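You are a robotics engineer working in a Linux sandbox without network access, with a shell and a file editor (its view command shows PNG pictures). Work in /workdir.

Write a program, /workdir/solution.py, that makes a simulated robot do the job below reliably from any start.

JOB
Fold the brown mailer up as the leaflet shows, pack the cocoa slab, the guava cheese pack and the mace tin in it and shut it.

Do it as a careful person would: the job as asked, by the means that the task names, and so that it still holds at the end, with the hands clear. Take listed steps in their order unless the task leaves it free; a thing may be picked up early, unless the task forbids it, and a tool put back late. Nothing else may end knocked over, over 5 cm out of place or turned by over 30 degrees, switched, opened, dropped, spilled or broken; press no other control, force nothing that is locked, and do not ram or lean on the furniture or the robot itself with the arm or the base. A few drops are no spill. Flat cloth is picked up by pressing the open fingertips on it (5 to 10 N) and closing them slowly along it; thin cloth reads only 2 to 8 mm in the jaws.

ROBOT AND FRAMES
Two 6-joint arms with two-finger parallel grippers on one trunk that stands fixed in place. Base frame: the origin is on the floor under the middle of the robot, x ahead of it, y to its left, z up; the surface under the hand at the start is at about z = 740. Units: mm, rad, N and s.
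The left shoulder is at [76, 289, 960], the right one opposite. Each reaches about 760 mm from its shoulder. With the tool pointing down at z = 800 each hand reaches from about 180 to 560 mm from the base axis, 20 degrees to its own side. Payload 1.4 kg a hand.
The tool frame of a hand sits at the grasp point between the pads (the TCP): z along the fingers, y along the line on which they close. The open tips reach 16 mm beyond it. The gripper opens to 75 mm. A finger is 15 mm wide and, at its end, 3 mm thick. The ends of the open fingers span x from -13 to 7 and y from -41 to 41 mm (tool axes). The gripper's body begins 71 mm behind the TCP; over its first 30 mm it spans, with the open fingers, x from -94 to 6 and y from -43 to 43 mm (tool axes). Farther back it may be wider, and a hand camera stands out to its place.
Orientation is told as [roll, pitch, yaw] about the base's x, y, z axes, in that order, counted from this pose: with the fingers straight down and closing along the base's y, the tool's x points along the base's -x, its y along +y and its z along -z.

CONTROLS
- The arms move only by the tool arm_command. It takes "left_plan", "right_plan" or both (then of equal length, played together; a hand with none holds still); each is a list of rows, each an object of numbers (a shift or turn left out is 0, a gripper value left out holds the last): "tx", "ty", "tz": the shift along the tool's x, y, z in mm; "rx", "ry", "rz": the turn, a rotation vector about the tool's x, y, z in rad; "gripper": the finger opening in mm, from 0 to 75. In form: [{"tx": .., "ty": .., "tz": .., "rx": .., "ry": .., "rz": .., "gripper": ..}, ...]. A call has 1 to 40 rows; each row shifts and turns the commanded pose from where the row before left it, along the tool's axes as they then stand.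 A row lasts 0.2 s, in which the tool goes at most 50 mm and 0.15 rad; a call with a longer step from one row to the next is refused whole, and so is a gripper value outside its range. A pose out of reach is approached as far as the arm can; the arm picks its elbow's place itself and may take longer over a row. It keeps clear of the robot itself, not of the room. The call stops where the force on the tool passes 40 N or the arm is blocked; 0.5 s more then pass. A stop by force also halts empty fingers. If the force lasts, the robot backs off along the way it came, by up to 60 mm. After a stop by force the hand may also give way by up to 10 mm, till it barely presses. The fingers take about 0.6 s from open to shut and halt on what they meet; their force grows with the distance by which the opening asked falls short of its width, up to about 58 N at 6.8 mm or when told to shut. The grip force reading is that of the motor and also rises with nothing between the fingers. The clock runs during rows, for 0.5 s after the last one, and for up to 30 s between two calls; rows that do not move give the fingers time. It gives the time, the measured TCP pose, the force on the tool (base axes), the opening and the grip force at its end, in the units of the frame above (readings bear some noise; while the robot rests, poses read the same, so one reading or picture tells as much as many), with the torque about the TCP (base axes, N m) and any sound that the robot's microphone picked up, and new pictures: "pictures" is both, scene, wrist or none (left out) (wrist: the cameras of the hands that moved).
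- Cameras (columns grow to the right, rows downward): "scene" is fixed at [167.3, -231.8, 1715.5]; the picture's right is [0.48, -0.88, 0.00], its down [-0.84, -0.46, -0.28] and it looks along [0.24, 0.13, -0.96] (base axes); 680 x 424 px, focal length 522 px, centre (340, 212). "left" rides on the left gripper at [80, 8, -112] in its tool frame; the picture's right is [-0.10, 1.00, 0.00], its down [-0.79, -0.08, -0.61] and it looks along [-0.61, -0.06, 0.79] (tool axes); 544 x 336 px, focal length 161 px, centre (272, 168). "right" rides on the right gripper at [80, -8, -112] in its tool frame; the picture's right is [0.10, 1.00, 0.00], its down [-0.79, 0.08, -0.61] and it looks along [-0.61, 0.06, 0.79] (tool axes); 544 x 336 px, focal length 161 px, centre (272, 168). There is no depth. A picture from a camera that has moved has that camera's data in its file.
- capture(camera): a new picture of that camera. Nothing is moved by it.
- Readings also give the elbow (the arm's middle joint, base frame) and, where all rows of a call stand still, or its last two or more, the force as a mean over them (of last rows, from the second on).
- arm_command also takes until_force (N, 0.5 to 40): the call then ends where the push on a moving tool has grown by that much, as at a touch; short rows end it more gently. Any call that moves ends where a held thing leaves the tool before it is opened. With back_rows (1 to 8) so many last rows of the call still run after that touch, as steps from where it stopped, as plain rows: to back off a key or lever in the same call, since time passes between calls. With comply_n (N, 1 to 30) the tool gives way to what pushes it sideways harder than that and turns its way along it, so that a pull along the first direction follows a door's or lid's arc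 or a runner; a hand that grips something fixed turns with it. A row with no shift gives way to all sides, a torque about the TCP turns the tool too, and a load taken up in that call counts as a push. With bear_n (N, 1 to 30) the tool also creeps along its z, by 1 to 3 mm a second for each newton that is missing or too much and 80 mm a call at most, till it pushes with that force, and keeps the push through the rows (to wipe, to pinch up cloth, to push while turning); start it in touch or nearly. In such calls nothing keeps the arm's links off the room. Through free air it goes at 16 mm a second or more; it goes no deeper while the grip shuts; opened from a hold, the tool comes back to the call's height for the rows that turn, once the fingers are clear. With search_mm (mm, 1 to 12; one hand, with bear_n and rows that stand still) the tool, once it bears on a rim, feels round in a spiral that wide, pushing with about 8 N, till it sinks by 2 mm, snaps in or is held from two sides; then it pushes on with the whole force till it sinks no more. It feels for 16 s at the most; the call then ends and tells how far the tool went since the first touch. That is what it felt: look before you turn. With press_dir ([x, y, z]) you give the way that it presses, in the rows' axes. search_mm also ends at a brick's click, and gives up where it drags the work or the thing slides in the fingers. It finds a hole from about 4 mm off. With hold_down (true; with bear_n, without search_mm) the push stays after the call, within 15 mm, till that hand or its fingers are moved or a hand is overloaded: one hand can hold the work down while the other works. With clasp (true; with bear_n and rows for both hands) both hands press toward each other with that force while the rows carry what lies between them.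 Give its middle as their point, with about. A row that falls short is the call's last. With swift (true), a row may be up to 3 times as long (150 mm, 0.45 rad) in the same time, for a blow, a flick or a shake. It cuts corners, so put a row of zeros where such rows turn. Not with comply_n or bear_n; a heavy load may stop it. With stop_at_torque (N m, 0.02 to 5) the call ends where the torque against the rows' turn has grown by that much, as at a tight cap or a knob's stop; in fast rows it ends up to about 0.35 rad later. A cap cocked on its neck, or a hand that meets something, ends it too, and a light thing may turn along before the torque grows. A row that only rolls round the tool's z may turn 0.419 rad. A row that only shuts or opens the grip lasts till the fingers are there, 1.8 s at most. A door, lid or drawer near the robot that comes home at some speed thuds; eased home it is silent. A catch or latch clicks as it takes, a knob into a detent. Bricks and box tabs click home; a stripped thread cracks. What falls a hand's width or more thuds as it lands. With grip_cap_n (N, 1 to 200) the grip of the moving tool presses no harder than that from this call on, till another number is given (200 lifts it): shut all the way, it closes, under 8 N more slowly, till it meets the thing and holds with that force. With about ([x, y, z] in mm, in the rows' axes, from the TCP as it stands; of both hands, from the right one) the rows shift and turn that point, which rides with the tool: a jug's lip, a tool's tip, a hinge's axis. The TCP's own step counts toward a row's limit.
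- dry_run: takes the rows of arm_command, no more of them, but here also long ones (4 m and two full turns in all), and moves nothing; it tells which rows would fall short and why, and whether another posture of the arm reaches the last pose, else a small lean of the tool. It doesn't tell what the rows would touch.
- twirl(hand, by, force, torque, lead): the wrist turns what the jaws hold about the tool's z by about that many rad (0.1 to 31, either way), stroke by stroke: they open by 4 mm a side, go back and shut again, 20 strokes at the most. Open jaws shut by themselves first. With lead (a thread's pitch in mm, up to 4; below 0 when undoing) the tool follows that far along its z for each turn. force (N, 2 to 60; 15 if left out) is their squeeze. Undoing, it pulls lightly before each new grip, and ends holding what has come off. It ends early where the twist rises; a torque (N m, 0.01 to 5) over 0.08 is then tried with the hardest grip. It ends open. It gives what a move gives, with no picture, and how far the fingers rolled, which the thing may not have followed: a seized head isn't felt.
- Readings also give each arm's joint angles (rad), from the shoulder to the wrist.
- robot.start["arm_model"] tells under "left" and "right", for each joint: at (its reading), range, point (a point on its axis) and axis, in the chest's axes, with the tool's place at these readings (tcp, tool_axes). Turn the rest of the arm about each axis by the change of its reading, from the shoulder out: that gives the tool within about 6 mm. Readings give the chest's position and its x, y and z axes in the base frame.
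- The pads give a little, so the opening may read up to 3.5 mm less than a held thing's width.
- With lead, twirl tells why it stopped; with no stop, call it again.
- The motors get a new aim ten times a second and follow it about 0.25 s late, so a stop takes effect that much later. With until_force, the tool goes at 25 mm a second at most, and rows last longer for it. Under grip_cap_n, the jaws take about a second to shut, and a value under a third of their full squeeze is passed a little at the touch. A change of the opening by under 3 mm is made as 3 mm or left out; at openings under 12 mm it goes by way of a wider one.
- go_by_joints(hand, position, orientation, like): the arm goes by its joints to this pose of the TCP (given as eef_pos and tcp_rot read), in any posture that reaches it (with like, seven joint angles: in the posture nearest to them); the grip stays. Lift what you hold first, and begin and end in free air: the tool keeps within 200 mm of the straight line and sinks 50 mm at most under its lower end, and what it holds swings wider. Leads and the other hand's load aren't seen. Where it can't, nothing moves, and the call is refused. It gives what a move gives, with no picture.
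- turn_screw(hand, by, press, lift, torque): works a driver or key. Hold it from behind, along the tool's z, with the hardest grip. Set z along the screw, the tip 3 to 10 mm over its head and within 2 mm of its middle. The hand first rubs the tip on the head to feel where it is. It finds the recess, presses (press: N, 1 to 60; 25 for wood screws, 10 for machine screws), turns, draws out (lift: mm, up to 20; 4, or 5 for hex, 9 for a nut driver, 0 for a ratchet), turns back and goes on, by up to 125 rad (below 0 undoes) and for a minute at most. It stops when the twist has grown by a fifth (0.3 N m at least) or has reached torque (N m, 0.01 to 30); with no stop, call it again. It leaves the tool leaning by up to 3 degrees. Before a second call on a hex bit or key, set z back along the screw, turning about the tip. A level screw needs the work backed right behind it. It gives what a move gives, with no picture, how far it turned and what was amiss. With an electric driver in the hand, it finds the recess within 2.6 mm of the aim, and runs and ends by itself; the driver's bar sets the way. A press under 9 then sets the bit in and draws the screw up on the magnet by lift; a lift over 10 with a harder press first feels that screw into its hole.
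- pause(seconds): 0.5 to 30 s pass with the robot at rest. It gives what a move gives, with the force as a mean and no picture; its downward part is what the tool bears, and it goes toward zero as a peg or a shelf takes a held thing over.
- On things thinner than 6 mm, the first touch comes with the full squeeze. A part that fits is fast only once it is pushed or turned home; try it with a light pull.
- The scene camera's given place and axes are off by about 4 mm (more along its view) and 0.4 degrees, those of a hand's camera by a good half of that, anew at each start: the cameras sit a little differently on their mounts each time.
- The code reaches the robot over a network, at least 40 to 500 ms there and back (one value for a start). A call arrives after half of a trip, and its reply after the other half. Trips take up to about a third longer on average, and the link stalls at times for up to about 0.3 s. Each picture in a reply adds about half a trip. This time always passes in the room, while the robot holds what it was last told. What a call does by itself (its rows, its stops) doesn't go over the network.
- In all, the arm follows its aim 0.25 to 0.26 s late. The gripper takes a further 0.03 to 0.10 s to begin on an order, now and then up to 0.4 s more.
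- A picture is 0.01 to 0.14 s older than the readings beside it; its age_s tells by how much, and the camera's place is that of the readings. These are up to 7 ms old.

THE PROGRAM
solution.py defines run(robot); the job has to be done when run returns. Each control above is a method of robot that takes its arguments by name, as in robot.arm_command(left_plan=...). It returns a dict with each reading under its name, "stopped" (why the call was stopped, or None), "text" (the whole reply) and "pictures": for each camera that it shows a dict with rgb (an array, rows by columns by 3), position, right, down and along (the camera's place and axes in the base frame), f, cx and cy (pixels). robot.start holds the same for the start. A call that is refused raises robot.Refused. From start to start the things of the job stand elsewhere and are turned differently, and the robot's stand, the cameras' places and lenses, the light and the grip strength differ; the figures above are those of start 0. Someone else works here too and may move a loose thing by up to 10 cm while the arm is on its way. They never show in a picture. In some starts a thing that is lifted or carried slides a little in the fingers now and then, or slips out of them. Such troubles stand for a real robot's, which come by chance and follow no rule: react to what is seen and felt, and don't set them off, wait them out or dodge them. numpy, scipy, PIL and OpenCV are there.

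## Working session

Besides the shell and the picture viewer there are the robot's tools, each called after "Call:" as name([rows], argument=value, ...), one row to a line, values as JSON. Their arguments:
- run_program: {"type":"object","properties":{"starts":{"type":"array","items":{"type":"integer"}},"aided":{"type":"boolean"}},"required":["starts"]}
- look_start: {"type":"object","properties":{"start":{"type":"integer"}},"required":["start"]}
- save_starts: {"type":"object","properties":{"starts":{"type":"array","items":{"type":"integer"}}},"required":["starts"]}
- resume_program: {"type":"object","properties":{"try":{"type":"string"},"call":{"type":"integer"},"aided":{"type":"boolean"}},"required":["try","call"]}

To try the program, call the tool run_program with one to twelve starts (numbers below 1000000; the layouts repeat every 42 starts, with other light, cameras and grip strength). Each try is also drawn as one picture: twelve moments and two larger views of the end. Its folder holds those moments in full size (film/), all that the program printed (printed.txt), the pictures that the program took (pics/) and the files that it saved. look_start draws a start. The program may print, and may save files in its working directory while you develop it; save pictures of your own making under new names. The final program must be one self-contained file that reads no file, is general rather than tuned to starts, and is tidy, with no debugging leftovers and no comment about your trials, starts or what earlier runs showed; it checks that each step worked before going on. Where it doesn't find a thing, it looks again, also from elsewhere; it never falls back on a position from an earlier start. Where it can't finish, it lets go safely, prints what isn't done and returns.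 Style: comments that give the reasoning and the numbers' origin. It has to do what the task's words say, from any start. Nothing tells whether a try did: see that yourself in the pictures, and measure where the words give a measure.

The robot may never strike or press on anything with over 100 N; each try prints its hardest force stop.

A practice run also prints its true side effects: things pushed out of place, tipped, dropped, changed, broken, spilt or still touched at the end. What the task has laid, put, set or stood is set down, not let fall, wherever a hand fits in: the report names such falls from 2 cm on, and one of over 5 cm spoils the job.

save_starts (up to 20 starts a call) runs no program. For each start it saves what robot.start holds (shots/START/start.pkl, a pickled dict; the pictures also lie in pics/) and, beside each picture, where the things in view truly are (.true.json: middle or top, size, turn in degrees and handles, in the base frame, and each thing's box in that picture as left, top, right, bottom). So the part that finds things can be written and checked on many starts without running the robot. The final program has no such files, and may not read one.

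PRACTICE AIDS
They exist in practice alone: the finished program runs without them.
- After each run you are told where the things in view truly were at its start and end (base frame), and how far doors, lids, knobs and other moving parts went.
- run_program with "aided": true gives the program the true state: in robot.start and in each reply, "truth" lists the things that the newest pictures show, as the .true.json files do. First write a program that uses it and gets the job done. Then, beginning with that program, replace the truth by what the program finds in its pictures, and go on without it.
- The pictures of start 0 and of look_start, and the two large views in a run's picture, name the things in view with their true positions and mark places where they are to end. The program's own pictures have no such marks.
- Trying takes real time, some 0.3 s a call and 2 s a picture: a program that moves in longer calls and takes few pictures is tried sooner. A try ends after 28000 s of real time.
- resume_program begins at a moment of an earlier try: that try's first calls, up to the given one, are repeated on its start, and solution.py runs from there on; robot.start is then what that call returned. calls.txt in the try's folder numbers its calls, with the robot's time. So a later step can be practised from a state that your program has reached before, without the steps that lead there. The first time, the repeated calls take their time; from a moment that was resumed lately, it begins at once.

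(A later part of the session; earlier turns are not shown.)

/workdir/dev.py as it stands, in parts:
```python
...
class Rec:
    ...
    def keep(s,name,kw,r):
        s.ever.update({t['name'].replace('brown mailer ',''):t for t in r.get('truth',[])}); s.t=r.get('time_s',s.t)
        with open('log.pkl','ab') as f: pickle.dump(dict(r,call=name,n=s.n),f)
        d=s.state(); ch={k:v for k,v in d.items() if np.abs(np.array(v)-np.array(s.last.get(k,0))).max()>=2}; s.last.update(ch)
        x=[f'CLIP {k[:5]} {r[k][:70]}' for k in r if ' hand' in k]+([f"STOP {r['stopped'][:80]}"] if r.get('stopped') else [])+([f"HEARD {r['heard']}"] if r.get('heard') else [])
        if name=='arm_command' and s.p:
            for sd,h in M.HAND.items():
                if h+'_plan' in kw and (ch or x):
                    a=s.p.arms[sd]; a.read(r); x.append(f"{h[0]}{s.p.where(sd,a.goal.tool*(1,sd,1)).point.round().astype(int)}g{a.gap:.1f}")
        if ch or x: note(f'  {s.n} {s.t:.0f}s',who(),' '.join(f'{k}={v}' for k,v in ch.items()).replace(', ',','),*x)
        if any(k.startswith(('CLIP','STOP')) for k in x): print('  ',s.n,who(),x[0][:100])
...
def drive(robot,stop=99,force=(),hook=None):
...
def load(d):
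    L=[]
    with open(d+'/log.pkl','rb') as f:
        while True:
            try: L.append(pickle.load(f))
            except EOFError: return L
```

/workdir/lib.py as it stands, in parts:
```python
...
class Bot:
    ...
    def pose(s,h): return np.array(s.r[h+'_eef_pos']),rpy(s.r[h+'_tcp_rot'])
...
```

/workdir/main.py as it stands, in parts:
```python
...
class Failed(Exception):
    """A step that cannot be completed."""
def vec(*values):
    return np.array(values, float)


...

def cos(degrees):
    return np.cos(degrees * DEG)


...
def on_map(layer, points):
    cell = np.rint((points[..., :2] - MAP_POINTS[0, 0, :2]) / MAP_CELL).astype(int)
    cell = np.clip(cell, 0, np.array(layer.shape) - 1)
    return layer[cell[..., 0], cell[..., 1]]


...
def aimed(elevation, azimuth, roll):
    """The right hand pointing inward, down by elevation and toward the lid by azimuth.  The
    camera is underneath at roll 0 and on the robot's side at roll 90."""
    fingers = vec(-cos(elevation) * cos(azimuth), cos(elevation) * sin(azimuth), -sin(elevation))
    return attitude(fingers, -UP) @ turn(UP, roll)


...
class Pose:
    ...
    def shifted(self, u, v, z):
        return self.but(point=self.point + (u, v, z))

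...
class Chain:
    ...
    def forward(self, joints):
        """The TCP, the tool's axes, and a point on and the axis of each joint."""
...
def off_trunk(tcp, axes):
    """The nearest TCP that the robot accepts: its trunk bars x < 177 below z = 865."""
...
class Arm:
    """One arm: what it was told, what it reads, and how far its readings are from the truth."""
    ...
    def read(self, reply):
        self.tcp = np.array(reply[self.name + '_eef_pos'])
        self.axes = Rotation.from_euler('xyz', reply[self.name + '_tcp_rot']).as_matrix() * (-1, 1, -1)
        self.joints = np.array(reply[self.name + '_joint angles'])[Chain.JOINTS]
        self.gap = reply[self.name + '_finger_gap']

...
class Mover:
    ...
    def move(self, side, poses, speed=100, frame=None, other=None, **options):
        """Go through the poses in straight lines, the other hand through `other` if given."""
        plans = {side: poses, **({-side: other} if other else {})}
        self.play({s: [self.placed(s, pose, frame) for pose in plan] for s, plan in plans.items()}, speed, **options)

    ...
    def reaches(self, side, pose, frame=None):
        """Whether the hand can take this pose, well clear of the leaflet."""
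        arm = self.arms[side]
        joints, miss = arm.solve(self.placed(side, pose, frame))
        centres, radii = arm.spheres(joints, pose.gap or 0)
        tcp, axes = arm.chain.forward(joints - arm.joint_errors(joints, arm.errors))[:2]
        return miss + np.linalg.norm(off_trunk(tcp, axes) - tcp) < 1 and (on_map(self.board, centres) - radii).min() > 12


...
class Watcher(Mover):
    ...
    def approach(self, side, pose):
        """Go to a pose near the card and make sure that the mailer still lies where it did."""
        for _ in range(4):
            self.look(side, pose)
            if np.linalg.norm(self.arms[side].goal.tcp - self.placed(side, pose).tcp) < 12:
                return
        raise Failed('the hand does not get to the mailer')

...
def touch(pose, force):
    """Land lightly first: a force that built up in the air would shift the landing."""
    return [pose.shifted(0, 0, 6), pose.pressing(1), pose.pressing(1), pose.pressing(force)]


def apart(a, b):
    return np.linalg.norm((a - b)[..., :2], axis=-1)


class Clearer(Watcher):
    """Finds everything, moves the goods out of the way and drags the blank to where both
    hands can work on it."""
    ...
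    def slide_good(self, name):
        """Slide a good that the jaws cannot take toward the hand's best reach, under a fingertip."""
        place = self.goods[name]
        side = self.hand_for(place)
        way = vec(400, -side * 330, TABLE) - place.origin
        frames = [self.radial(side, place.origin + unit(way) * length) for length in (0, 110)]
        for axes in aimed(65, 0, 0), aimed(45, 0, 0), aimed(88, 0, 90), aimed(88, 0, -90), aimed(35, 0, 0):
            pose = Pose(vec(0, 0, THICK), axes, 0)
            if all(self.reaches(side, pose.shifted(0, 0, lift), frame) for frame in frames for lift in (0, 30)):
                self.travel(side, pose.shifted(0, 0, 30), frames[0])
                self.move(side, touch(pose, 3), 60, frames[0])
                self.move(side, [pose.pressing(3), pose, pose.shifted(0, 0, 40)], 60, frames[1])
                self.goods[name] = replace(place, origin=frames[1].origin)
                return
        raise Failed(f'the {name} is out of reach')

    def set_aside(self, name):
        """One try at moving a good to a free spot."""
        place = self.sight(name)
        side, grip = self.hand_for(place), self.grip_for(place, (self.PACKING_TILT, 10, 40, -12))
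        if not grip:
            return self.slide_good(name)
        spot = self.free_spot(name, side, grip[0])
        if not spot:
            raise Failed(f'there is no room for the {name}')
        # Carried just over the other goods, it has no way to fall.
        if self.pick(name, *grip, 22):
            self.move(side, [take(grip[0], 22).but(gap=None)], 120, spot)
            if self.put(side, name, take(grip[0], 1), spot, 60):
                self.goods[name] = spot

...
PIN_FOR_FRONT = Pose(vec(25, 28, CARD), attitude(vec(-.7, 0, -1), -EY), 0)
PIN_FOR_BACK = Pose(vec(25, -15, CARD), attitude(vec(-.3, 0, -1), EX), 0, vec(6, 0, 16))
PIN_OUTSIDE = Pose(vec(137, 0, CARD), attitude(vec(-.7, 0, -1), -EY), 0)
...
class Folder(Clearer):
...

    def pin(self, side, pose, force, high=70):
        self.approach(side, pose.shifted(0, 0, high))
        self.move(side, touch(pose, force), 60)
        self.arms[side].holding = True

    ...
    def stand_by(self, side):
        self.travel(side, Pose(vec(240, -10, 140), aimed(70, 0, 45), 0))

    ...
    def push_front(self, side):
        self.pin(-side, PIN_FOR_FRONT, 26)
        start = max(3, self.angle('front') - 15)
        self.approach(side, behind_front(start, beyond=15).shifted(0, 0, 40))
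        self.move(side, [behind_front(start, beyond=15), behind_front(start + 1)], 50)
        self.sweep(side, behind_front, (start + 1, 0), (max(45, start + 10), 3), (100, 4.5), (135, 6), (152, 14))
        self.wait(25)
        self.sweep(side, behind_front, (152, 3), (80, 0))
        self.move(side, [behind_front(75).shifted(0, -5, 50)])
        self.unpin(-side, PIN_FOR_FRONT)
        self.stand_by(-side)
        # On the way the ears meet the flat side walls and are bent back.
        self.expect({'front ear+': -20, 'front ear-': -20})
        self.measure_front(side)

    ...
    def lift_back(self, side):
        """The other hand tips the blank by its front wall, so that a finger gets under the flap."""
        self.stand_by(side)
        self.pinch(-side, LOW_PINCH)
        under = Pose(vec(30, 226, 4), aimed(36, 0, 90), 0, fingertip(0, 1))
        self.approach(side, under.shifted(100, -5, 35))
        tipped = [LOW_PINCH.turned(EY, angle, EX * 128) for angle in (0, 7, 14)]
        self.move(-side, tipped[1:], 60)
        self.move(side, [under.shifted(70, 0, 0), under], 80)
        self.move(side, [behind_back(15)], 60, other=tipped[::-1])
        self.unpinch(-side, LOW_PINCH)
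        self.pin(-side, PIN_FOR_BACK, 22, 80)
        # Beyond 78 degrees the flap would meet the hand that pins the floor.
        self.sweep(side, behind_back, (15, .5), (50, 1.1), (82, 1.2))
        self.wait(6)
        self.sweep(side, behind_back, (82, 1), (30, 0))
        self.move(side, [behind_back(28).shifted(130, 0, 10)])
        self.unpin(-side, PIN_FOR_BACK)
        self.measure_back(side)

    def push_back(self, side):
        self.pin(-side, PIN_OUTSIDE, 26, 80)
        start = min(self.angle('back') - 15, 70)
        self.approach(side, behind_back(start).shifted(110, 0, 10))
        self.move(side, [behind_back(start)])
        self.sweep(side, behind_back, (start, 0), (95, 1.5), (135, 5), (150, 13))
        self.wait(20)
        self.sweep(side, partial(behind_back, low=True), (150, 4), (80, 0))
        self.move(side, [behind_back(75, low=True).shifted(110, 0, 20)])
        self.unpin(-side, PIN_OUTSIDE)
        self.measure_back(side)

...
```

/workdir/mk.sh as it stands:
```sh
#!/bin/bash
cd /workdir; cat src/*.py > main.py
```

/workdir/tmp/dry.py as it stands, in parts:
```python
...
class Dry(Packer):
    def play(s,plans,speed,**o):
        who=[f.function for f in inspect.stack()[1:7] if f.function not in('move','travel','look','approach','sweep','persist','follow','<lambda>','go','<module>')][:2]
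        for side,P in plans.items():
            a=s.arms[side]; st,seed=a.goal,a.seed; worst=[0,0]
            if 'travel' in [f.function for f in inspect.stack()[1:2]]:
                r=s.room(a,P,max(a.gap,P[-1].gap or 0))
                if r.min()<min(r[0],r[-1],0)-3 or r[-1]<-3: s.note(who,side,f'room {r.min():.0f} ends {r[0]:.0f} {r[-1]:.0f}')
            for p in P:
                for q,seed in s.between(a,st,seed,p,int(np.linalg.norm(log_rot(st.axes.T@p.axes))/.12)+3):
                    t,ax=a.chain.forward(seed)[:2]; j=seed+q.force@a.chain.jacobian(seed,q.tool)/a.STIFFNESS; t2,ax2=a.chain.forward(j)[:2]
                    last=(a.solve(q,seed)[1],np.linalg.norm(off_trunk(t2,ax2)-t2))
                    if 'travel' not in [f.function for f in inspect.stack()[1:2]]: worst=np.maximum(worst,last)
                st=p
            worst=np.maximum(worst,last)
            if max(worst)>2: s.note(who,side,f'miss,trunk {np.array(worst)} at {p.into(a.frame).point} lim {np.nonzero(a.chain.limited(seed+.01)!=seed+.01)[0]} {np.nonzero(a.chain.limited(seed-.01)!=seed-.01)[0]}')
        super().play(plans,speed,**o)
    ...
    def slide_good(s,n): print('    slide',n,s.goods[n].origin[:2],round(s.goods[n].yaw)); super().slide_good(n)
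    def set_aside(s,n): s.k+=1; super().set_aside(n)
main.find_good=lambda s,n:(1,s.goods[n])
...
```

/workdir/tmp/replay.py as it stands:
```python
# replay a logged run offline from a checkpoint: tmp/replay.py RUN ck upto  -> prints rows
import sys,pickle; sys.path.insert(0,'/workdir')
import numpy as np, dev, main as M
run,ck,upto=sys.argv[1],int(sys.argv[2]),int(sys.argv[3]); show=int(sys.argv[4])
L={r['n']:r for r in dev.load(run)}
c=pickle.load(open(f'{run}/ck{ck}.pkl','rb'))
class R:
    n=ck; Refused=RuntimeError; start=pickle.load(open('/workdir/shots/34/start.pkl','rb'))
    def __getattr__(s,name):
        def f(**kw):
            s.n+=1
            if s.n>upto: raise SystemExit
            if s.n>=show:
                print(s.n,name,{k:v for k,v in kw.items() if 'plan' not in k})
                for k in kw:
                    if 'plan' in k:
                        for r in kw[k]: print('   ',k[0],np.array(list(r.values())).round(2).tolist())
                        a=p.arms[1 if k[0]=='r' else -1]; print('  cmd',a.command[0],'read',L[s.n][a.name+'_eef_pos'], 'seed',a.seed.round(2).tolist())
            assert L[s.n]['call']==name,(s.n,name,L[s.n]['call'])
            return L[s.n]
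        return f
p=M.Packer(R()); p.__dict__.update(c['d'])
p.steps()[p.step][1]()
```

```bash
cd /workdir && python3 - <<'E'
import dev,pickle,numpy as np, main as M
np.set_printoptions(precision=2,suppress=True,linewidth=200)
for run,ns,h in(('runs/074_start33',(47,48),'right'),('runs/074_start20',(57,58),'left')):
    L={r['n']:r for r in dev.load(run)}
    a=M.Arm(1 if h=='right' else -1,L[0])
    print(L[0]['arm_model'][h]['range'])
    for n in ns:
        r=L[n]; a.read(r); print(n,a.tcp,a.axes[:,2],a.axes[:,0],a.joints,r[h+'_elbow'])
        print('  pts',a.chain.forward(a.joints)[2].round(0).tolist())
        print('  body',[(a.tcp+a.axes@c).round(0).tolist() for c in [(-94,-43,-101),(-94,43,-101),(6,43,-101),(6,-43,-101),(97,0,-112)]])
    print([ (t['name'],t['centre']) for t in L[0]['truth'] if t['name'] in M.GOODS])
E
```

```text
[[-2.58309, 3.01942], [-1.53589, 2.05949], [0.0, 0.0], [0.03491, 3.05433], [-1.53589, 1.53589], [0.03491, 3.10669], [-2.05949, 2.05949]]
47 [ 240.8 -349.5  888.8] [ 0.26  0.02 -0.97] [-0.95  0.17 -0.25] [-0.33 -0.34  2.46  0.78  1.47 -0.14] [-4.1, -278.2, 1209.1]
  pts [[60.0, -300.0, 919.0], [79.0, -306.0, 960.0], [-4.0, -278.0, 1209.0], [224.0, -355.0, 1133.0], [277.0, -373.0, 1070.0], [250.0, -360.0, 1027.0]]
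  body [[298.0, -410.0, 1007.0], [311.0, -325.0, 1013.0], [216.0, -308.0, 988.0], [202.0, -393.0, 982.0], [120.0, -336.0, 973.0]]
48 [ 240.8 -349.4  888.8] [ 0.26  0.02 -0.97] [-0.95  0.17 -0.25] [-0.32 -0.34  2.46  0.78  1.47 -0.14] [-4.1, -278.2, 1209.1]
  pts [[60.0, -300.0, 919.0], [79.0, -306.0, 960.0], [-4.0, -278.0, 1209.0], [224.0, -355.0, 1133.0], [277.0, -372.0, 1070.0], [249.0, -360.0, 1027.0]]
  body [[298.0, -410.0, 1007.0], [311.0, -325.0, 1013.0], [216.0, -308.0, 988.0], [202.0, -393.0, 982.0], [120.0, -335.0, 973.0]]
[('cocoa slab', [335.0, 109.0, 748.0]), ('guava cheese pack', [443.0, 239.0, 748.0]), ('mace tin', [232.0, -441.0, 748.0])]
[[-2.58309, 3.01942], [-1.53589, 2.05949], [0.0, 0.0], [0.03491, 3.05433], [-1.53589, 1.53589], [0.03491, 3.10669], [-2.05949, 2.05949]]
57 [249.4 200.8 875.4] [ 0.43 -0.21 -0.88] [-0.75  0.46 -0.48] [ 0.51 -0.47  2.64  0.47  1.6  -0.03] [-27.0, 348.8, 1195.0]
  pts [[60.0, 300.0, 919.0], [77.0, 290.0, 960.0], [-26.0, 349.0, 1196.0], [179.0, 233.0, 1107.0], [240.0, 198.0, 1061.0], [226.0, 208.0, 1011.0]]
  body [[254.0, 142.0, 1007.0], [297.0, 216.0, 1011.0], [223.0, 262.0, 963.0], [179.0, 188.0, 959.0], [128.0, 269.0, 927.0]]
58 [249.5 200.8 875.4] [ 0.44 -0.21 -0.88] [-0.75  0.46 -0.48] [ 0.52 -0.47  2.64  0.47  1.6  -0.03] [-27.0, 348.8, 1195.0]
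  pts [[60.0, 300.0, 919.0], [77.0, 290.0, 960.0], [-26.0, 349.0, 1196.0], [179.0, 233.0, 1107.0], [241.0, 198.0, 1062.0], [226.0, 208.0, 1012.0]]
  body [[254.0, 141.0, 1007.0], [297.0, 216.0, 1011.0], [223.0, 262.0, 963.0], [179.0, 187.0, 959.0], [128.0, 268.0, 927.0]]
[('cocoa slab', [286.0, 192.0, 748.0]), ('guava cheese pack', [425.0, 357.0, 748.0]), ('mace tin', [413.0, -233.0, 748.0])]
```

```bash
cd /workdir
cat > tmp/ed.py <<'E'
def sub(f,*pairs):
    p='/workdir/'+(f if '.' in f else [x for x in __import__('glob').glob('src/*.py',root_dir='/workdir') if f in x][0]); s=open(p).read()
    for a,b in zip(pairs[::2],pairs[1::2]):
        assert s.count(a)==1,(f,s.count(a),a[:70]); s=s.replace(a,b)
    open(p,'w').write(s)
def cut(f,a,b,new):
    p='/workdir/'+(f if '.' in f else [x for x in __import__('glob').glob('src/*.py',root_dir='/workdir') if f in x][0]); s=open(p).read()
    assert s.count(a)==1,(f,s.count(a),a); i=s.index(a); j=s.index(b,i+1) if b else len(s); open(p,'w').write(s[:i]+new+s[j:])
E
python3 - <<'E'
import sys; sys.path.insert(0,'tmp')
from ed import *
sub('50_',"""        return miss + np.linalg.norm(off_trunk(tcp, axes) - tcp) < 1 and (on_map(self.board, centres) - radii).min() > 12
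""","""        return (miss + np.linalg.norm(off_trunk(tcp, axes) - tcp) < 1 and (on_map(self.board, centres) - radii).min() > 12
                and apart(tcp + axes @ (95, 0, -112), arm.chain.points[0]) > 105)
""",'"""Whether the hand can take this pose, well clear of the leaflet."""','"""Whether the hand can take this pose, clear of the leaflet, the trunk and its own shoulder."""')
sub('70_','''def apart(a, b):
    return np.linalg.norm((a - b)[..., :2], axis=-1)


''','',"""        if not spot:
            raise Failed(f'there is no room for the {name}')
""","""        if not spot:
            neighbour = min(set(self.goods) - {name}, key=lambda other: apart(self.goods[other].origin, vec(440, -side * 360, 0)))
            if not may_shuffle:
                raise Failed(f'there is no room for the {name}')
            return self.set_aside(neighbour, False)
""","def set_aside(self, name):","def set_aside(self, name, may_shuffle=True):")
sub('10_','''def cos(degrees):''','''def apart(a, b):
    """The distance between points as seen from above."""
    return np.linalg.norm((a - b)[..., :2], axis=-1)


def cos(degrees):''')
sub('80_',"""    def pin(self, side, pose, force, high=70):
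        self.approach(side, pose.shifted(0, 0, high))
        self.move(side, touch(pose, force), 60)
""","""    def pin(self, side, pose, force, blind=False):
        (self.travel if blind else self.approach)(side, pose.shifted(0, 0, 70))
        self.move(side, touch(pose, force), 60)
""","self.pin(-side, PIN_FOR_BACK, 22, 80)","self.pin(-side, PIN_FOR_BACK, 22, blind=True)  # the blank is still propped on the finger",
"        self.pin(-side, PIN_OUTSIDE, 26, 80)","        self.stand_by(side)\n        self.pin(-side, PIN_OUTSIDE, 26)",
"        self.pin(-side, PIN_FOR_FRONT, 26)","        self.stand_by(side)\n        self.pin(-side, PIN_FOR_FRONT, 26)")
sub('dev.py',"for k in r if ' hand' in k]","for k in r if ' hand' in k and not k.startswith('stop')]","""STOP {r['stopped'][:80]}""","""STOP {r['stopped'][11:82].replace('the force on the tool passed its limit','')}""","""CLIP {k[:5]} {r[k][:70]}""","""CLIP {k[:5]} {r[k].split('(')[1][:80].replace('the arm ','')}""")
sub('tmp/dry.py',"def set_aside(s,n): s.k+=1; super().set_aside(n)","def set_aside(s,*n): s.k+=1; super().set_aside(*n)"," lim {np.nonzero(a.chain.limited(seed+.01)!=seed+.01)[0]} {np.nonzero(a.chain.limited(seed-.01)!=seed-.01)[0]}"," lim {np.nonzero(j>a.chain.limits[:,1]-.03)[0]} {np.nonzero(j<a.chain.limits[:,0]+.03)[0]}")
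E
./mk.sh; time python3 tmp/dry.py 34 2>&1 | cut -c1-170; time python3 tmp/dry.py all 2>&1 | cut -c1-900 | tail -40
```

```text
clearing the table 0.0
laying the blank out 19.6
the front wall 71.60000000000001
the back wall 108.60000000000001
setting the box square 166.60000000000002
the first side 176.4
the second side 248.8
packing the cocoa slab 325.20000000000005
packing the guava cheese pack 345.20000000000005
packing the mace tin 362.8
the right wing 383.0
the left wing 405.40000000000003
shutting the lid 427.8
0 2 []; 1 2 []; 2 2 [];     slide mace tin [ 626. -364.] -76
3 3 [];     slide guava cheese pack [218. 274.] -3
4 FAILED the guava cheese pack is out of reach
5 2 []; 6 2 []; 7 3 []; 8 3 []; 9 2 []; 10 2 []; 11 2 []; 12 2 []; 13 2 []; 14 2 [];     slide cocoa slab [596. 205.] 81
15 3 []; 16 2 []; 17 2 []; 18 2 []; 19 3 []; 20 4 []; 21 3 [];     slide cocoa slab [651. 362.] 72
22 1 []; 23 3 []; 24 3 []; 25 2 []; 26 2 []; 27 2 [];     slide mace tin [ 589. -315.] 84
28 3 []; 29 2 []; 30 2 []; 31 2 []; 32 3 []; 33 3 []; 34 2 []; 35 1 []; 36 3 []; 37 3 []; 38 2 []; 39 2 []; 40 2 []; 41 3 []; 
real	0m16.801s
user	0m16.445s
sys	0m0.124s

real	1m26.913s
user	1m24.526s
sys	0m0.454s
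```

```bash
cd /workdir && python3 - <<'E'
import sys; sys.path.insert(0,'tmp')
from ed import *
sub('50_',"arm.chain.points[0]) > 105)","arm.chain.points[0]) > 88)")
sub('70_',"(self.PACKING_TILT, 10, 40, -12)","(self.PACKING_TILT, 10, 40, -12, -22)",
"for axes in aimed(65, 0, 0), aimed(45, 0, 0), aimed(88, 0, 90), aimed(88, 0, -90), aimed(35, 0, 0):",
"for axes in aimed(65, 0, 0), aimed(45, 0, 0), aimed(88, 0, 90), aimed(88, 0, -90), aimed(35, 0, 0), aimed(105, 0, 90):")
E
./mk.sh; python3 tmp/dry.py all 2>&1 | cut -c1-900 | tail -40; cat > solution.py <<'E'
import sys; sys.path.insert(0,'/workdir')
from dev import *
def run(robot): drive(robot)
E
```

```text
0 2 []; 1 2 []; 2 2 [];     slide mace tin [ 626. -364.] -76
3 3 []; 4 1 []; 5 2 []; 6 2 []; 7 3 []; 8 3 []; 9 2 []; 10 2 []; 11 2 []; 12 2 []; 13 2 []; 14 2 [];     slide cocoa slab [596. 205.] 81
15 3 []; 16 2 []; 17 2 []; 18 2 []; 19 3 []; 20 4 []; 21 3 [];     slide cocoa slab [651. 362.] 72
22 1 []; 23 3 []; 24 3 []; 25 2 []; 26 2 []; 27 2 [];     slide mace tin [ 589. -315.] 84
28 3 []; 29 2 []; 30 2 []; 31 2 []; 32 3 []; 33 3 []; 34 2 []; 35 1 []; 36 3 []; 37 3 []; 38 2 []; 39 2 []; 40 2 []; 41 3 []; 
```

Call:
run_program(starts=[34,11,20,5], aided=true)

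```text
start 34: the program ran to its end; ended at 708 s after 313 calls; force stops 1, the hardest at 60 N; side effects: none; picture: runs/075_start34/film.png
truly, at the start (base frame, mm): brown mailer middle [341.0, 49.0, 741.0], turned -81.0 degrees; cocoa slab middle [543.0, 255.0, 748.0], turned -61.0 degrees; brown mailer inside top [345.0, 50.0, 743.0], turned -81.0 degrees; guava cheese pack middle [552.0, 411.0, 748.0], turned -31.0 degrees; mace tin middle [595.0, -233.0, 748.0], turned -163.0 degrees; brown mailer right wall top middle [365.0, -101.0, 741.0], turned to -0.0 degrees (shut 90.0, open 0.0); brown mailer right outer wall middle [359.0, -65.0, 741.0], turned to -0.0 degrees (shut 90.0, open 0.0); brown mailer right front ear middle [276.0, -65.0, 741.0], turned to -0.0 degrees (shut 90.0, open 0.0); brown mailer right inner wall middle [370.0, -135.0, 741.0], turned to -0.0 degrees (shut 90.0, open 0.0); brown mailer right back ear middle [439.0, -39.0, 741.0], turned to 0.0 degrees (shut 90.0, open 0.0); brown mailer front wall middle [259.0, 36.0, 741.0], turned to 0.0 degrees (shut 90.0, open 0.0); brown mailer left inner wall middle [313.0, 234.0, 741.0], turned to -0.0 degrees (shut 90.0, open 0.0); brown mailer left wall top middle [318.0, 199.0, 741.0], turned to -0.0 degrees (shut 90.0, open 0.0); brown mailer left outer wall middle [324.0, 164.0, 741.0], turned to -0.0 degrees (shut 90.0, open 0.0); brown mailer back wall middle [425.0, 62.0, 741.0], turned to -0.0 degrees (shut 90.0, open 0.0); brown mailer left front ear middle [244.0, 138.0, 741.0], turned to -0.0 degrees (shut 90.0, open 0.0)
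truly, at the end (base frame, mm): brown mailer middle [368.0, 118.0, 741.0], turned 9.0 degrees; cocoa slab middle [369.0, 356.0, 748.0], turned 11.0 degrees; guava cheese pack middle [552.0, 411.0, 748.0], turned -31.0 degrees; mace tin middle [376.0, -355.0, 748.0], turned 171.0 degrees; brown mailer front wall middle [376.0, 67.0, 774.0], turned to 89.6 degrees (shut 90.0, open 0.0); brown mailer back wall middle [360.0, 170.0, 774.0], turned to 89.1 degrees (shut 90.0, open 0.0); brown mailer left inner wall middle [293.0, 106.0, 775.0], turned to 93.3 degrees (shut 90.0, open 0.0); brown mailer left outer wall middle [286.0, 105.0, 774.0], turned to 89.6 degrees (shut 90.0, open 0.0); brown mailer left wall top middle [289.0, 106.0, 807.0], turned to 86.0 degrees (shut 90.0, open 0.0); brown mailer right front ear middle [478.0, 76.0, 772.0], turned to -20.4 degrees (shut 90.0, open 0.0); brown mailer right outer wall middle [483.0, 137.0, 741.0], turned to -0.0 degrees (shut 90.0, open 0.0); brown mailer lid middle [360.0, 171.0, 856.0], turned to -0.5 degrees (shut 90.0, open 0.0); brown mailer right back ear middle [460.0, 190.0, 772.0], turned to -11.0 degrees (shut 90.0, open 0.0); brown mailer right wall top middle [518.0, 143.0, 742.0], turned to 0.3 degrees (shut 90.0, open 0.0); brown mailer left lid wing middle [265.0, 156.0, 856.0], turned to 0.7 degrees (shut 90.0, open 0.0); brown mailer right lid wing middle [454.0, 186.0, 856.0], turned to 0.6 degrees (shut 90.0, open 0.0)
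truly, parts that move: brown mailer right wall top turns from 90 (shut) to 0 (open) degrees: -0 at the start, -0 to 2.8 on the way, 0.3 at the end; brown mailer right outer wall turns from 90 (shut) to 0 (open) degrees: -0 at the start, -0 to 6 on the way, -0 at the end; brown mailer right front ear turns from 90 (shut) to 0 (open) degrees: -0 at the start, -48.9 to -0 on the way, -20.4 at the end; brown mailer right inner wall turns from 90 (shut) to 0 (open) degrees: -0 at the start, -0 to 2.4 on the way, 0.5 at the end; brown mailer right back ear turns from 90 (shut) to 0 (open) degrees: 0 at the start, -24.4 to 0.5 on the way, -11 at the end; brown mailer front wall turns from 90 (shut) to 0 (open) degrees: 0 at the start, 0 to 152.2 on the way, 89.6 at the end; brown mailer left inner wall turns from 90 (shut) to 0 (open) degrees: -0 at the start, -0 to 109.6 on the way, 93.3 at the end; brown mailer left wall top turns from 90 (shut) to 0 (open) degrees: -0 at the start, -0 to 98.1 on the way, 86 at the end
   138 prise_front STOP row 2 (right hand):  at 60 N (the
0@0[] 1@46[0,1,1] 2@66[2] 3@114[3] 4@158[2] 5@194[1] 6@203[1,1,1,1] 7@262[4] FAIL Failed a front ear would not stay in n=313 706s real 932s

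start 11: the program ran to its end; ended at 805 s after 371 calls; force stops 0; side effects: none; picture: runs/075_start11/film.png
truly, at the start (base frame, mm): brown mailer middle [462.0, -156.0, 741.0], turned -94.0 degrees; cocoa slab middle [439.0, 193.0, 748.0], turned -112.0 degrees; brown mailer inside top [466.0, -156.0, 743.0], turned -94.0 degrees; guava cheese pack middle [623.0, 126.0, 748.0], turned 129.0 degrees; mace tin middle [569.0, -406.0, 748.0], turned 169.0 degrees; brown mailer right front ear middle [372.0, -252.0, 741.0], turned to -0.0 degrees (shut 90.0, open 0.0); brown mailer front wall middle [379.0, -150.0, 741.0], turned to 0.0 degrees (shut 90.0, open 0.0); brown mailer right outer wall middle [454.0, -272.0, 741.0], turned to -0.0 degrees (shut 90.0, open 0.0); brown mailer right wall top middle [451.0, -308.0, 741.0], turned to -0.0 degrees (shut 90.0, open 0.0); brown mailer left front ear middle [388.0, -48.0, 741.0], turned to -0.0 degrees (shut 90.0, open 0.0); brown mailer right inner wall middle [448.0, -342.0, 741.0], turned to -0.0 degrees (shut 90.0, open 0.0); brown mailer right back ear middle [537.0, -265.0, 741.0], turned to 0.0 degrees (shut 90.0, open 0.0); brown mailer back wall middle [546.0, -162.0, 741.0], turned to -0.0 degrees (shut 90.0, open 0.0); brown mailer left outer wall middle [471.0, -40.0, 741.0], turned to -0.0 degrees (shut 90.0, open 0.0); brown mailer left inner wall middle [476.0, 30.0, 741.0], turned to -0.0 degrees (shut 90.0, open 0.0); brown mailer left wall top middle [474.0, -5.0, 741.0], turned to -0.0 degrees (shut 90.0, open 0.0)
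truly, at the end (base frame, mm): brown mailer middle [336.0, 112.0, 741.0], turned -14.0 degrees; cocoa slab middle [358.0, 357.0, 748.0], turned -169.0 degrees; brown mailer inside top [337.0, 116.0, 743.0], turned -14.0 degrees; guava cheese pack middle [457.0, 397.0, 748.0], turned -166.0 degrees; mace tin middle [569.0, -406.0, 748.0], turned 169.0 degrees; brown mailer front wall middle [324.0, 61.0, 774.0], turned to 88.7 degrees (shut 90.0, open 0.0); brown mailer back wall middle [349.0, 162.0, 774.0], turned to 89.3 degrees (shut 90.0, open 0.0); brown mailer right front ear middle [415.0, 24.0, 772.0], turned to -39.1 degrees (shut 90.0, open 0.0); brown mailer right outer wall middle [449.0, 85.0, 741.0], turned to -0.0 degrees (shut 90.0, open 0.0); brown mailer right back ear middle [449.0, 145.0, 772.0], turned to -17.5 degrees (shut 90.0, open 0.0); brown mailer left inner wall middle [262.0, 130.0, 776.0], turned to 95.0 degrees (shut 90.0, open 0.0); brown mailer left front ear middle [252.0, 102.0, 773.0], turned to 89.4 degrees (shut 90.0, open 0.0); brown mailer left outer wall middle [255.0, 132.0, 774.0], turned to 89.6 degrees (shut 90.0, open 0.0); brown mailer right lid wing middle [442.0, 141.0, 856.0], turned to 0.0 degrees (shut 90.0, open 0.0); brown mailer left wall top middle [258.0, 131.0, 807.0], turned to 84.3 degrees (shut 90.0, open 0.0); brown mailer lid middle [349.0, 164.0, 856.0], turned to -0.4 degrees (shut 90.0, open 0.0)
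truly, parts that move: brown mailer right front ear turns from 90 (shut) to 0 (open) degrees: -0 at the start, -69 to -0 on the way, -39.1 at the end; brown mailer front wall turns from 90 (shut) to 0 (open) degrees: 0 at the start, 0 to 158.2 on the way, 88.7 at the end; brown mailer right outer wall turns from 90 (shut) to 0 (open) degrees: -0 at the start, -0.8 to 6.2 on the way, -0 at the end; brown mailer right wall top turns from 90 (shut) to 0 (open) degrees: -0 at the start, -0 to 1.2 on the way, 0.1 at the end; brown mailer left front ear turns from 90 (shut) to 0 (open) degrees: -0 at the start, -69 to 139.4 on the way, 89.4 at the end; brown mailer right inner wall turns from 90 (shut) to 0 (open) degrees: -0 at the start, -0 to 1.9 on the way, 0.3 at the end; brown mailer right back ear turns from 90 (shut) to 0 (open) degrees: 0 at the start, -35.5 to 1.3 on the way, -17.5 at the end; brown mailer back wall turns from 90 (shut) to 0 (open) degrees: -0 at the start, -0.1 to 150.1 on the way, 89.3 at the end
   366 push_ear/look/travel CLIP right row 1: is stretched; short by 26.0 mm and 0.017 rad)
0@0[] 1@49[0,1,1] 2@69[5] 3@145[2] 4@174[2] 5@209[1] 6@218[1,1,1,2] 7@319[4] FAIL Failed a front ear would not stay in n=371 804s real 1147s

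start 20: the program ran to its end; ended at 1112 s after 564 calls; force stops 0; side effects: none; picture: runs/075_start20/film.png
truly, at the start (base frame, mm): brown mailer middle [477.0, 107.0, 741.0], turned -155.0 degrees; cocoa slab middle [286.0, 192.0, 748.0], turned 167.0 degrees; brown mailer inside top [478.0, 104.0, 743.0], turned -155.0 degrees; guava cheese pack middle [425.0, 357.0, 748.0], turned 173.0 degrees; mace tin middle [413.0, -233.0, 748.0], turned 177.0 degrees; brown mailer right inner wall middle [308.0, 27.0, 741.0], turned to -0.0 degrees (shut 90.0, open 0.0); brown mailer right wall top middle [339.0, 42.0, 741.0], turned to -0.0 degrees (shut 90.0, open 0.0); brown mailer right outer wall middle [372.0, 58.0, 741.0], turned to -0.0 degrees (shut 90.0, open 0.0); brown mailer right back ear middle [419.0, -11.0, 741.0], turned to 0.0 degrees (shut 90.0, open 0.0); brown mailer right front ear middle [349.0, 138.0, 741.0], turned to -0.0 degrees (shut 90.0, open 0.0); brown mailer front wall middle [441.0, 183.0, 741.0], turned to 0.0 degrees (shut 90.0, open 0.0); brown mailer right lid wing middle [461.0, -84.0, 741.0], turned to 0.0 degrees (shut 90.0, open 0.0); brown mailer left front ear middle [534.0, 226.0, 741.0], turned to -0.0 degrees (shut 90.0, open 0.0); brown mailer back wall middle [513.0, 31.0, 741.0], turned to -0.0 degrees (shut 90.0, open 0.0); brown mailer lid middle [548.0, -43.0, 741.0], turned to -0.0 degrees (shut 90.0, open 0.0); brown mailer left outer wall middle [581.0, 157.0, 741.0], turned to -0.0 degrees (shut 90.0, open 0.0)
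truly, at the end (base frame, mm): brown mailer middle [317.0, -2.0, 741.0], turned -88.0 degrees; cocoa slab middle [338.0, -3.0, 751.0], turned 92.0 degrees; brown mailer inside top [321.0, -2.0, 743.0], turned -88.0 degrees; guava cheese pack middle [347.0, -11.0, 767.0], turned 92.0 degrees; mace tin middle [344.0, -3.0, 783.0], turned -88.0 degrees; brown mailer right lid wing middle [353.0, -71.0, 858.0], turned to 95.2 degrees (shut 90.0, open 0.0); brown mailer right wall top middle [320.0, -82.0, 806.0], turned to 94.0 degrees (shut 90.0, open 0.0); brown mailer left lid wing middle [347.0, 69.0, 858.0], turned to 94.7 degrees (shut 90.0, open 0.0); brown mailer left wall top middle [314.0, 78.0, 807.0], turned to 81.0 degrees (shut 90.0, open 0.0); brown mailer left outer wall middle [314.0, 81.0, 774.0], turned to 89.6 degrees (shut 90.0, open 0.0); brown mailer right outer wall middle [320.0, -86.0, 774.0], turned to 89.6 degrees (shut 90.0, open 0.0); brown mailer left inner wall middle [314.0, 74.0, 776.0], turned to 98.3 degrees (shut 90.0, open 0.0); brown mailer right inner wall middle [320.0, -79.0, 774.0], turned to 85.4 degrees (shut 90.0, open 0.0); brown mailer tuck flap middle [350.0, -1.0, 915.0], turned to 76.2 degrees (shut 90.0, open 0.0); brown mailer lid middle [374.0, 0.0, 856.0], turned to -4.4 degrees (shut 90.0, open 0.0); brown mailer front wall middle [265.0, -4.0, 774.0], turned to 89.4 degrees (shut 90.0, open 0.0)
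truly, parts that move: brown mailer right inner wall turns from 90 (shut) to 0 (open) degrees: -0 at the start, -0 to 110.1 on the way, 85.4 at the end; brown mailer right wall top turns from 90 (shut) to 0 (open) degrees: -0 at the start, -0 to 98.8 on the way, 94 at the end; brown mailer right outer wall turns from 90 (shut) to 0 (open) degrees: -0 at the start, -0 to 90.4 on the way, 89.6 at the end; brown mailer right back ear turns from 90 (shut) to 0 (open) degrees: 0 at the start, -31.1 to 170.5 on the way, 89.5 at the end; brown mailer right front ear turns from 90 (shut) to 0 (open) degrees: -0 at the start, -62 to 141.7 on the way, 89.4 at the end; brown mailer front wall turns from 90 (shut) to 0 (open) degrees: 0 at the start, 0 to 156 on the way, 89.4 at the end; brown mailer right lid wing turns from 90 (shut) to 0 (open) degrees: 0 at the start, 0 to 172 on the way, 95.2 at the end; brown mailer left front ear turns from 90 (shut) to 0 (open) degrees: -0 at the start, -62 to 139.7 on the way, 89.5 at the end
0@0[] 1@46[0,1,2] 2@78[6] 3@162[2] 4@191[2] 5@226[1] 6@235[1,1,1,1] 7@297[1,1,1] 8@352[1] 9@369[1] 10@386[1] 11@403[1] 12@421[1] 13@439[1, 4] FAIL Failed the lid would not stay shut n=564 1112s real 1566s

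start 5: the program ran to its end; ended at 905 s after 398 calls; force stops 2, the hardest at 74 N; side effects: spice mailer left side is still touched; spice mailer left inner is still touched; picture: runs/075_start5/film.png
truly, at the start (base frame, mm): brown mailer middle [371.0, -16.0, 741.0], turned 51.0 degrees; cocoa slab middle [250.0, 339.0, 748.0], turned -5.0 degrees; brown mailer inside top [368.0, -13.0, 743.0], turned 51.0 degrees; guava cheese pack middle [475.0, 362.0, 748.0], turned -154.0 degrees; mace tin middle [483.0, -195.0, 748.0], turned 32.0 degrees; brown mailer left back ear middle [242.0, -43.0, 741.0], turned to 0.0 degrees (shut 90.0, open 0.0); brown mailer back wall middle [305.0, 37.0, 741.0], turned to -0.0 degrees (shut 90.0, open 0.0); brown mailer left outer wall middle [298.0, -106.0, 741.0], turned to -0.0 degrees (shut 90.0, open 0.0); brown mailer left lid wing middle [181.0, 15.0, 741.0], turned to 0.0 degrees (shut 90.0, open 0.0); brown mailer left wall top middle [275.0, -134.0, 741.0], turned to -0.0 degrees (shut 90.0, open 0.0); brown mailer lid middle [241.0, 89.0, 741.0], turned to -0.0 degrees (shut 90.0, open 0.0); brown mailer left inner wall middle [253.0, -161.0, 741.0], turned to -0.0 degrees (shut 90.0, open 0.0); brown mailer left front ear middle [370.0, -147.0, 741.0], turned to -0.0 degrees (shut 90.0, open 0.0); brown mailer front wall middle [436.0, -68.0, 741.0], turned to 0.0 degrees (shut 90.0, open 0.0); brown mailer right back ear middle [371.0, 116.0, 741.0], turned to 0.0 degrees (shut 90.0, open 0.0); brown mailer right lid wing middle [302.0, 163.0, 741.0], turned to 0.0 degrees (shut 90.0, open 0.0)
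truly, at the end (base frame, mm): brown mailer middle [383.0, -16.0, 742.0], turned -96.0 degrees; cocoa slab middle [367.0, 353.0, 748.0], turned 12.0 degrees; brown mailer inside top [387.0, -16.0, 743.0], turned -96.0 degrees; guava cheese pack middle [475.0, 362.0, 748.0], turned -154.0 degrees; mace tin middle [357.0, -360.0, 748.0], turned -12.0 degrees; brown mailer left inner wall middle [391.0, 60.0, 775.0], turned to 95.7 degrees (shut 90.0, open 0.0); brown mailer left outer wall middle [391.0, 67.0, 774.0], turned to 89.9 degrees (shut 90.0, open 0.0); brown mailer left wall top middle [391.0, 63.0, 807.0], turned to 84.7 degrees (shut 90.0, open 0.0); brown mailer left front ear middle [362.0, 67.0, 773.0], turned to 89.5 degrees (shut 90.0, open 0.0); brown mailer left lid wing middle [442.0, 74.0, 856.0], turned to 0.6 degrees (shut 90.0, open 0.0); brown mailer front wall middle [331.0, -11.0, 774.0], turned to 88.7 degrees (shut 90.0, open 0.0); brown mailer back wall middle [434.0, -21.0, 774.0], turned to 90.8 degrees (shut 90.0, open 0.0); brown mailer lid middle [432.0, -21.0, 856.0], turned to -0.0 degrees (shut 90.0, open 0.0); brown mailer right lid wing middle [423.0, -116.0, 856.0], turned to 0.1 degrees (shut 90.0, open 0.0); brown mailer right wall top middle [375.0, -96.0, 807.0], turned to 78.5 degrees (shut 90.0, open 0.0); brown mailer right inner wall middle [375.0, -92.0, 776.0], turned to 100.7 degrees (shut 90.0, open 0.0)
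truly, parts that move: brown mailer left back ear turns from 90 (shut) to 0 (open) degrees: 0 at the start, -30.1 to 154.1 on the way, 89.5 at the end; brown mailer back wall turns from 90 (shut) to 0 (open) degrees: -0 at the start, -0 to 148.8 on the way, 90.8 at the end; brown mailer left outer wall turns from 90 (shut) to 0 (open) degrees: -0 at the start, -0 to 90.4 on the way, 89.9 at the end; brown mailer left lid wing turns from 90 (shut) to 0 (open) degrees: 0 at the start, 0 to 0.6 on the way, 0.6 at the end; brown mailer left wall top turns from 90 (shut) to 0 (open) degrees: -0 at the start, -0 to 98.3 on the way, 84.7 at the end; brown mailer lid turns from 90 (shut) to 0 (open) degrees: -0 at the start, -2.4 to 9.1 on the way, -0 at the end; brown mailer left inner wall turns from 90 (shut) to 0 (open) degrees: -0 at the start, -0 to 109.7 on the way, 95.7 at the end; brown mailer left front ear turns from 90 (shut) to 0 (open) degrees: -0 at the start, -68.4 to 139.1 on the way, 89.5 at the end
   350 roll_side/lock STOP row 2 (right hand):  at 74 N (the
   379 roll_side/lock STOP row 2 (right hand):  at 53 N (the
0@0[] 1@46[0,1,1] 2@66[7] 3@159[3] 4@200[2] 5@235[1] 6@244[1,1,1,1] 7@298[1, 1, 3] FAIL Failed the mailer is not to be seen n=398 902s real 1321s
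```

```bash
cd /workdir && cat > tmp/d.sh <<'E'
#!/bin/bash
# tmp/d.sh RUN from to  -> dev.txt lines
awk -v a=$2 -v b=$3 '{n=$1; sub("@","",n)} n+0>=a && n+0<=b' runs/$1/dev.txt | sed 's/approach\/look/ap/; s/^  //' | cut -c1-${4:-170}
E
chmod +x tmp/d.sh; tmp/d.sh 075_start34 194 290; echo; tmp/d.sh 075_start20 297 352
```

```text
194 see l push_back/measure_back/look ok 1 0.79/132 [-10   0   0] B:87/87 be+:0/-11 be-:0/-11
@194 410s STEP setting the box square
@194 410s try 1: the box could not be set square
197 see r pinch/ap ok 1 0.75/91 [-13   0  -1] be+:0/-11 be-:0/-11
199 423s shift/pinch fe+=-21 r[ 47 -53  39]g2.7
201 426s shift B=85 at=(404,4,742,-89,0) r[ 46 -50  39]g2.7
203 see l shift/look ok 1 0.91/122 [-10  -1   0] be+:0/-11 be-:0/-11
@203 428s STEP the first side
@203 428s try 1: a back ear would not stay in
207 see l push_ear/ap ok 1 0.73/105 [-12  -1   0] be+:0/-11 be-:0/-11
209 439s push_ear/sweep B=66 be-=155 l[48 41 27]g0.0
211 458s push_ear/sweep be-=92 l[99 18 11]g0.0
214 see l push_ear/look ok 1 0.86/109 [-11  -2   0] B:66/66 be+:0/-11 be-:91/92
@214 460s try 1: a front ear would not stay in
216 464s push_ear/hold_box fe+=-19 r[ 47 -52  37]g2.7
218 see l push_ear/ap ok 1 0.88/157 [-12  -2   0] be+:0/-11
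220 474s push_ear/sweep fe-=139 at=(402,3,742,-88,0) l[ 52 -26  13]g0.0
222 492s push_ear/sweep fe-=83 l[ 99 -16  12]g0.0
225 see l push_ear/look ok 1 0.90/109 [-12  -1   0] B:66/66 be+:0/-11 fe-:81/83
@225 496s try 1: the back wall would not stay upright
229 see l right_back/ap ok 1 0.84/87 [-11  -2   0] be+:0/-11
231 506s right_back/sweep F=92 B=93 at=(402,3,743,-89,2) l[49 45 79]g0.0
233 511s right_back F=90 B=87 at=(402,3,742,-89,0) l[171  83  90]g0.0
235 see l right_back/measure_back/look ok 1 0.86/135 [-12  -1   0] B:88/87 be+:0/-11
@235 513s try 1: a side wall would not lock
239 see l roll_side/ap ok 1 0.89/131 [-13   0   0] be+:0/-11
240 519s roll_side o+=5 at=(401,-3,761,-89,10) r[ 58 -53  51]g2.7
242 523s roll_side o+=1 o-=12 t-=7 i-=6 at=(402,-1,742,-90,0) r[ 51 -54  37]g2.7
243 527s roll_side/sweep fe-=90 o-=90 l[ 75   5 101]g44.6
244 529s roll_side t-=43 i-=12 l[53  3 86]g44.8
245 532s roll_side t-=98 l[82  3 52]g44.8
246 534s roll_side i-=45 l[82  8 18]g44.8
247 537s roll_side/lock be-=90 t-=70 i-=110 l[82  9 18]g9.0
248 539s roll_side/lock t-=72 i-=108 l[81  7 16]g9.1
249 540s roll_side/lock t-=74 i-=106 l[80  4 14]g9.1
250 541s roll_side/lock t-=76 i-=104 l[79  3 13]g9.1
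251 544s roll_side/lock i-=102 l[86  6 19]g26.2
252 546s roll_side/lock t-=79 l[83  7 17]g8.6
256 553s roll_side/lock i-=100 l[87  5 18]g25.8
257 555s roll_side/lock  HEARD click l[83  7 17]g8.6
261 see l roll_side/look ok 1 0.91/93 [-9 -2 -1] be+:0/-11 fe-:80/90
@262 562s STEP the second side
@262 562s try 1: a front ear would not stay in
264 see l hold_box/ap ok 1 0.71/113 [-11   0  -1] be+:0/-11 fe-:81/90
265 566s push_ear/hold_box B=89 t-=85 i-=94 at=(409,-1,743,-90,1) l[69 30 56]g25.9
266 568s push_ear/hold_box at=(405,20,742,-90,0) l[83  7 31]g0.3
267 569s push_ear/hold_box at=(394,33,742,-93,0) l[ 93 -15  11]g0.3
268 574s ap/travel i+=0 r[152 -89  55]g0.0
269 see r push_ear/ap ok 1 0.84/102 [-12  -3  -1] be+:0/-11 fe-:81/89
270 575s ap/travel at=(392,34,741,-93,0) r[153 -87  54]g0.0
271 see r push_ear/ap ok 1 0.90/93 [-13   0   0] be+:0/-11 fe-:81/89 t-:81/86
273 583s push_ear/sweep at=(399,60,741,-68,0) r[ 47 -51   5]g0.0
278 see r push_ear/look ok 1 0.96/92 [-11  -1  -1] B:88/89 fe+:-17/-20 be+:0/-11 fe-:81/89 t-:80/86
@278 605s try 2: a front ear would not stay in
281 see r push_ear/ap ok 1 0.93/95 [-13  -1  -1] flap:7/0 be+:0/-11 fe-:81/89 i-:99/93
283 616s push_ear/sweep at=(398,81,741,-44,0) r[ 43 -54   6]g0.0
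288 see r push_ear/look ok 1 0.91/90 [-14   1   0] B:86/89 flap:8/0 fe+:-17/-20 be+:0/-11 fe-:81/89 i-:99/93
@288 638s try 3: a front ear would not stay in

297 597s release_box/unpinch at=(400,-2,741,-90,0) r[ 91 -54  96]g39.7
@297 597s STEP the second side
@297 597s try 1: a front ear would not stay in
299 see l hold_box/ap ok 1 0.72/109 [-10   1   0] be+:0/-15 fe-:83/90
300 600s push_ear/hold_box at=(400,-4,741,-90,0) l[86  5 32]g25.9
301 602s push_ear/hold_box t-=81 at=(399,-2,742,-90,0) l[86  4 28]g9.0
304 see r push_ear/ap ok 1 0.89/118 [-11   0   0] be+:0/-15 fe-:83/90
306 616s push_ear/sweep fe+=142 at=(397,0,742,-92,0) r[ 49 -32  11]g0.0
308 635s push_ear/sweep fe+=85 r[ 98 -20  11]g0.0
311 see r push_ear/look ok 1 0.88/107 [-11   0   0] B:88/89 fe+:82/85 be+:0/-15 fe-:83/90
@311 638s try 1: a back ear would not stay in
314 see r push_ear/ap ok 1 0.74/90 [-11   2   0] be+:0/-15 fe-:83/90
316 648s push_ear/sweep fe+=101 be+=170 r[48 39 24]g0.0
318 666s push_ear/sweep fe+=71 be+=102 r[98 17 10]g0.0
321 see r push_ear/look ok 1 0.94/116 [-11   1   0] B:88/89 fe+:76/71 be+:105/102 fe-:83/90
@321 669s try 1: a side wall would not lock
324 see r roll_side/ap ok 1 0.93/118 [-13   2  -1] fe-:83/90
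325 673s roll_side at=(398,0,751,-91,6) l[90  4 28]g9.0
326 675s roll_side o+=5 t+=3 r[183   6   1]g0.0
327 677s roll_side o+=11 t+=6 i+=6 at=(397,1,742,-91,1) l[87  0 26]g9.0
328 681s roll_side/sweep fe+=90 o+=90 t+=12 r[ 75   4 100]g45.4
329 683s roll_side t+=45 i+=13 r[52  2 87]g45.8
331 689s roll_side be+=100 t+=97 at=(397,9,741,-91,0) r[79  4 53]g45.4
332 691s roll_side be+=95 t+=99 i+=45 i-=98 r[79  7 17]g45.8
333 694s roll_side/lock be+=90 t+=70 i+=106 at=(399,9,742,-91,1) r[77  9 19]g12.2
334 695s roll_side/lock i+=108 at=(397,8,741,-91,0) r[85  5 18]g25.9
337 700s roll_side/lock at=(398,7,743,-91,1) r[81  3 14]g8.6
339 704s roll_side/lock at=(392,5,741,-92,0) r[85  5 16]g25.6
340 706s roll_side/lock i+=110 at=(392,9,743,-91,1) r[80  6 16]g8.6
344 713s roll_side/lock at=(392,4,741,-92,0) r[86  5 16]g25.6
345 715s roll_side/lock at=(391,8,742,-92,0) r[81  6 16]g8.6
349 721s roll_side/lock t+=94 i+=85 at=(387,1,741,-92,0) HEARD click r[86  5 17]g25.6
352 see r roll_side/look ok 1 0.91/101 [-9  1  0] fe+:77/89 be+:104/89 t+:82/94 i+:98/85 fe-:83/90
@352 724s STEP packing the cocoa slab
@352 724s try 1: the cocoa slab could not be packed
```

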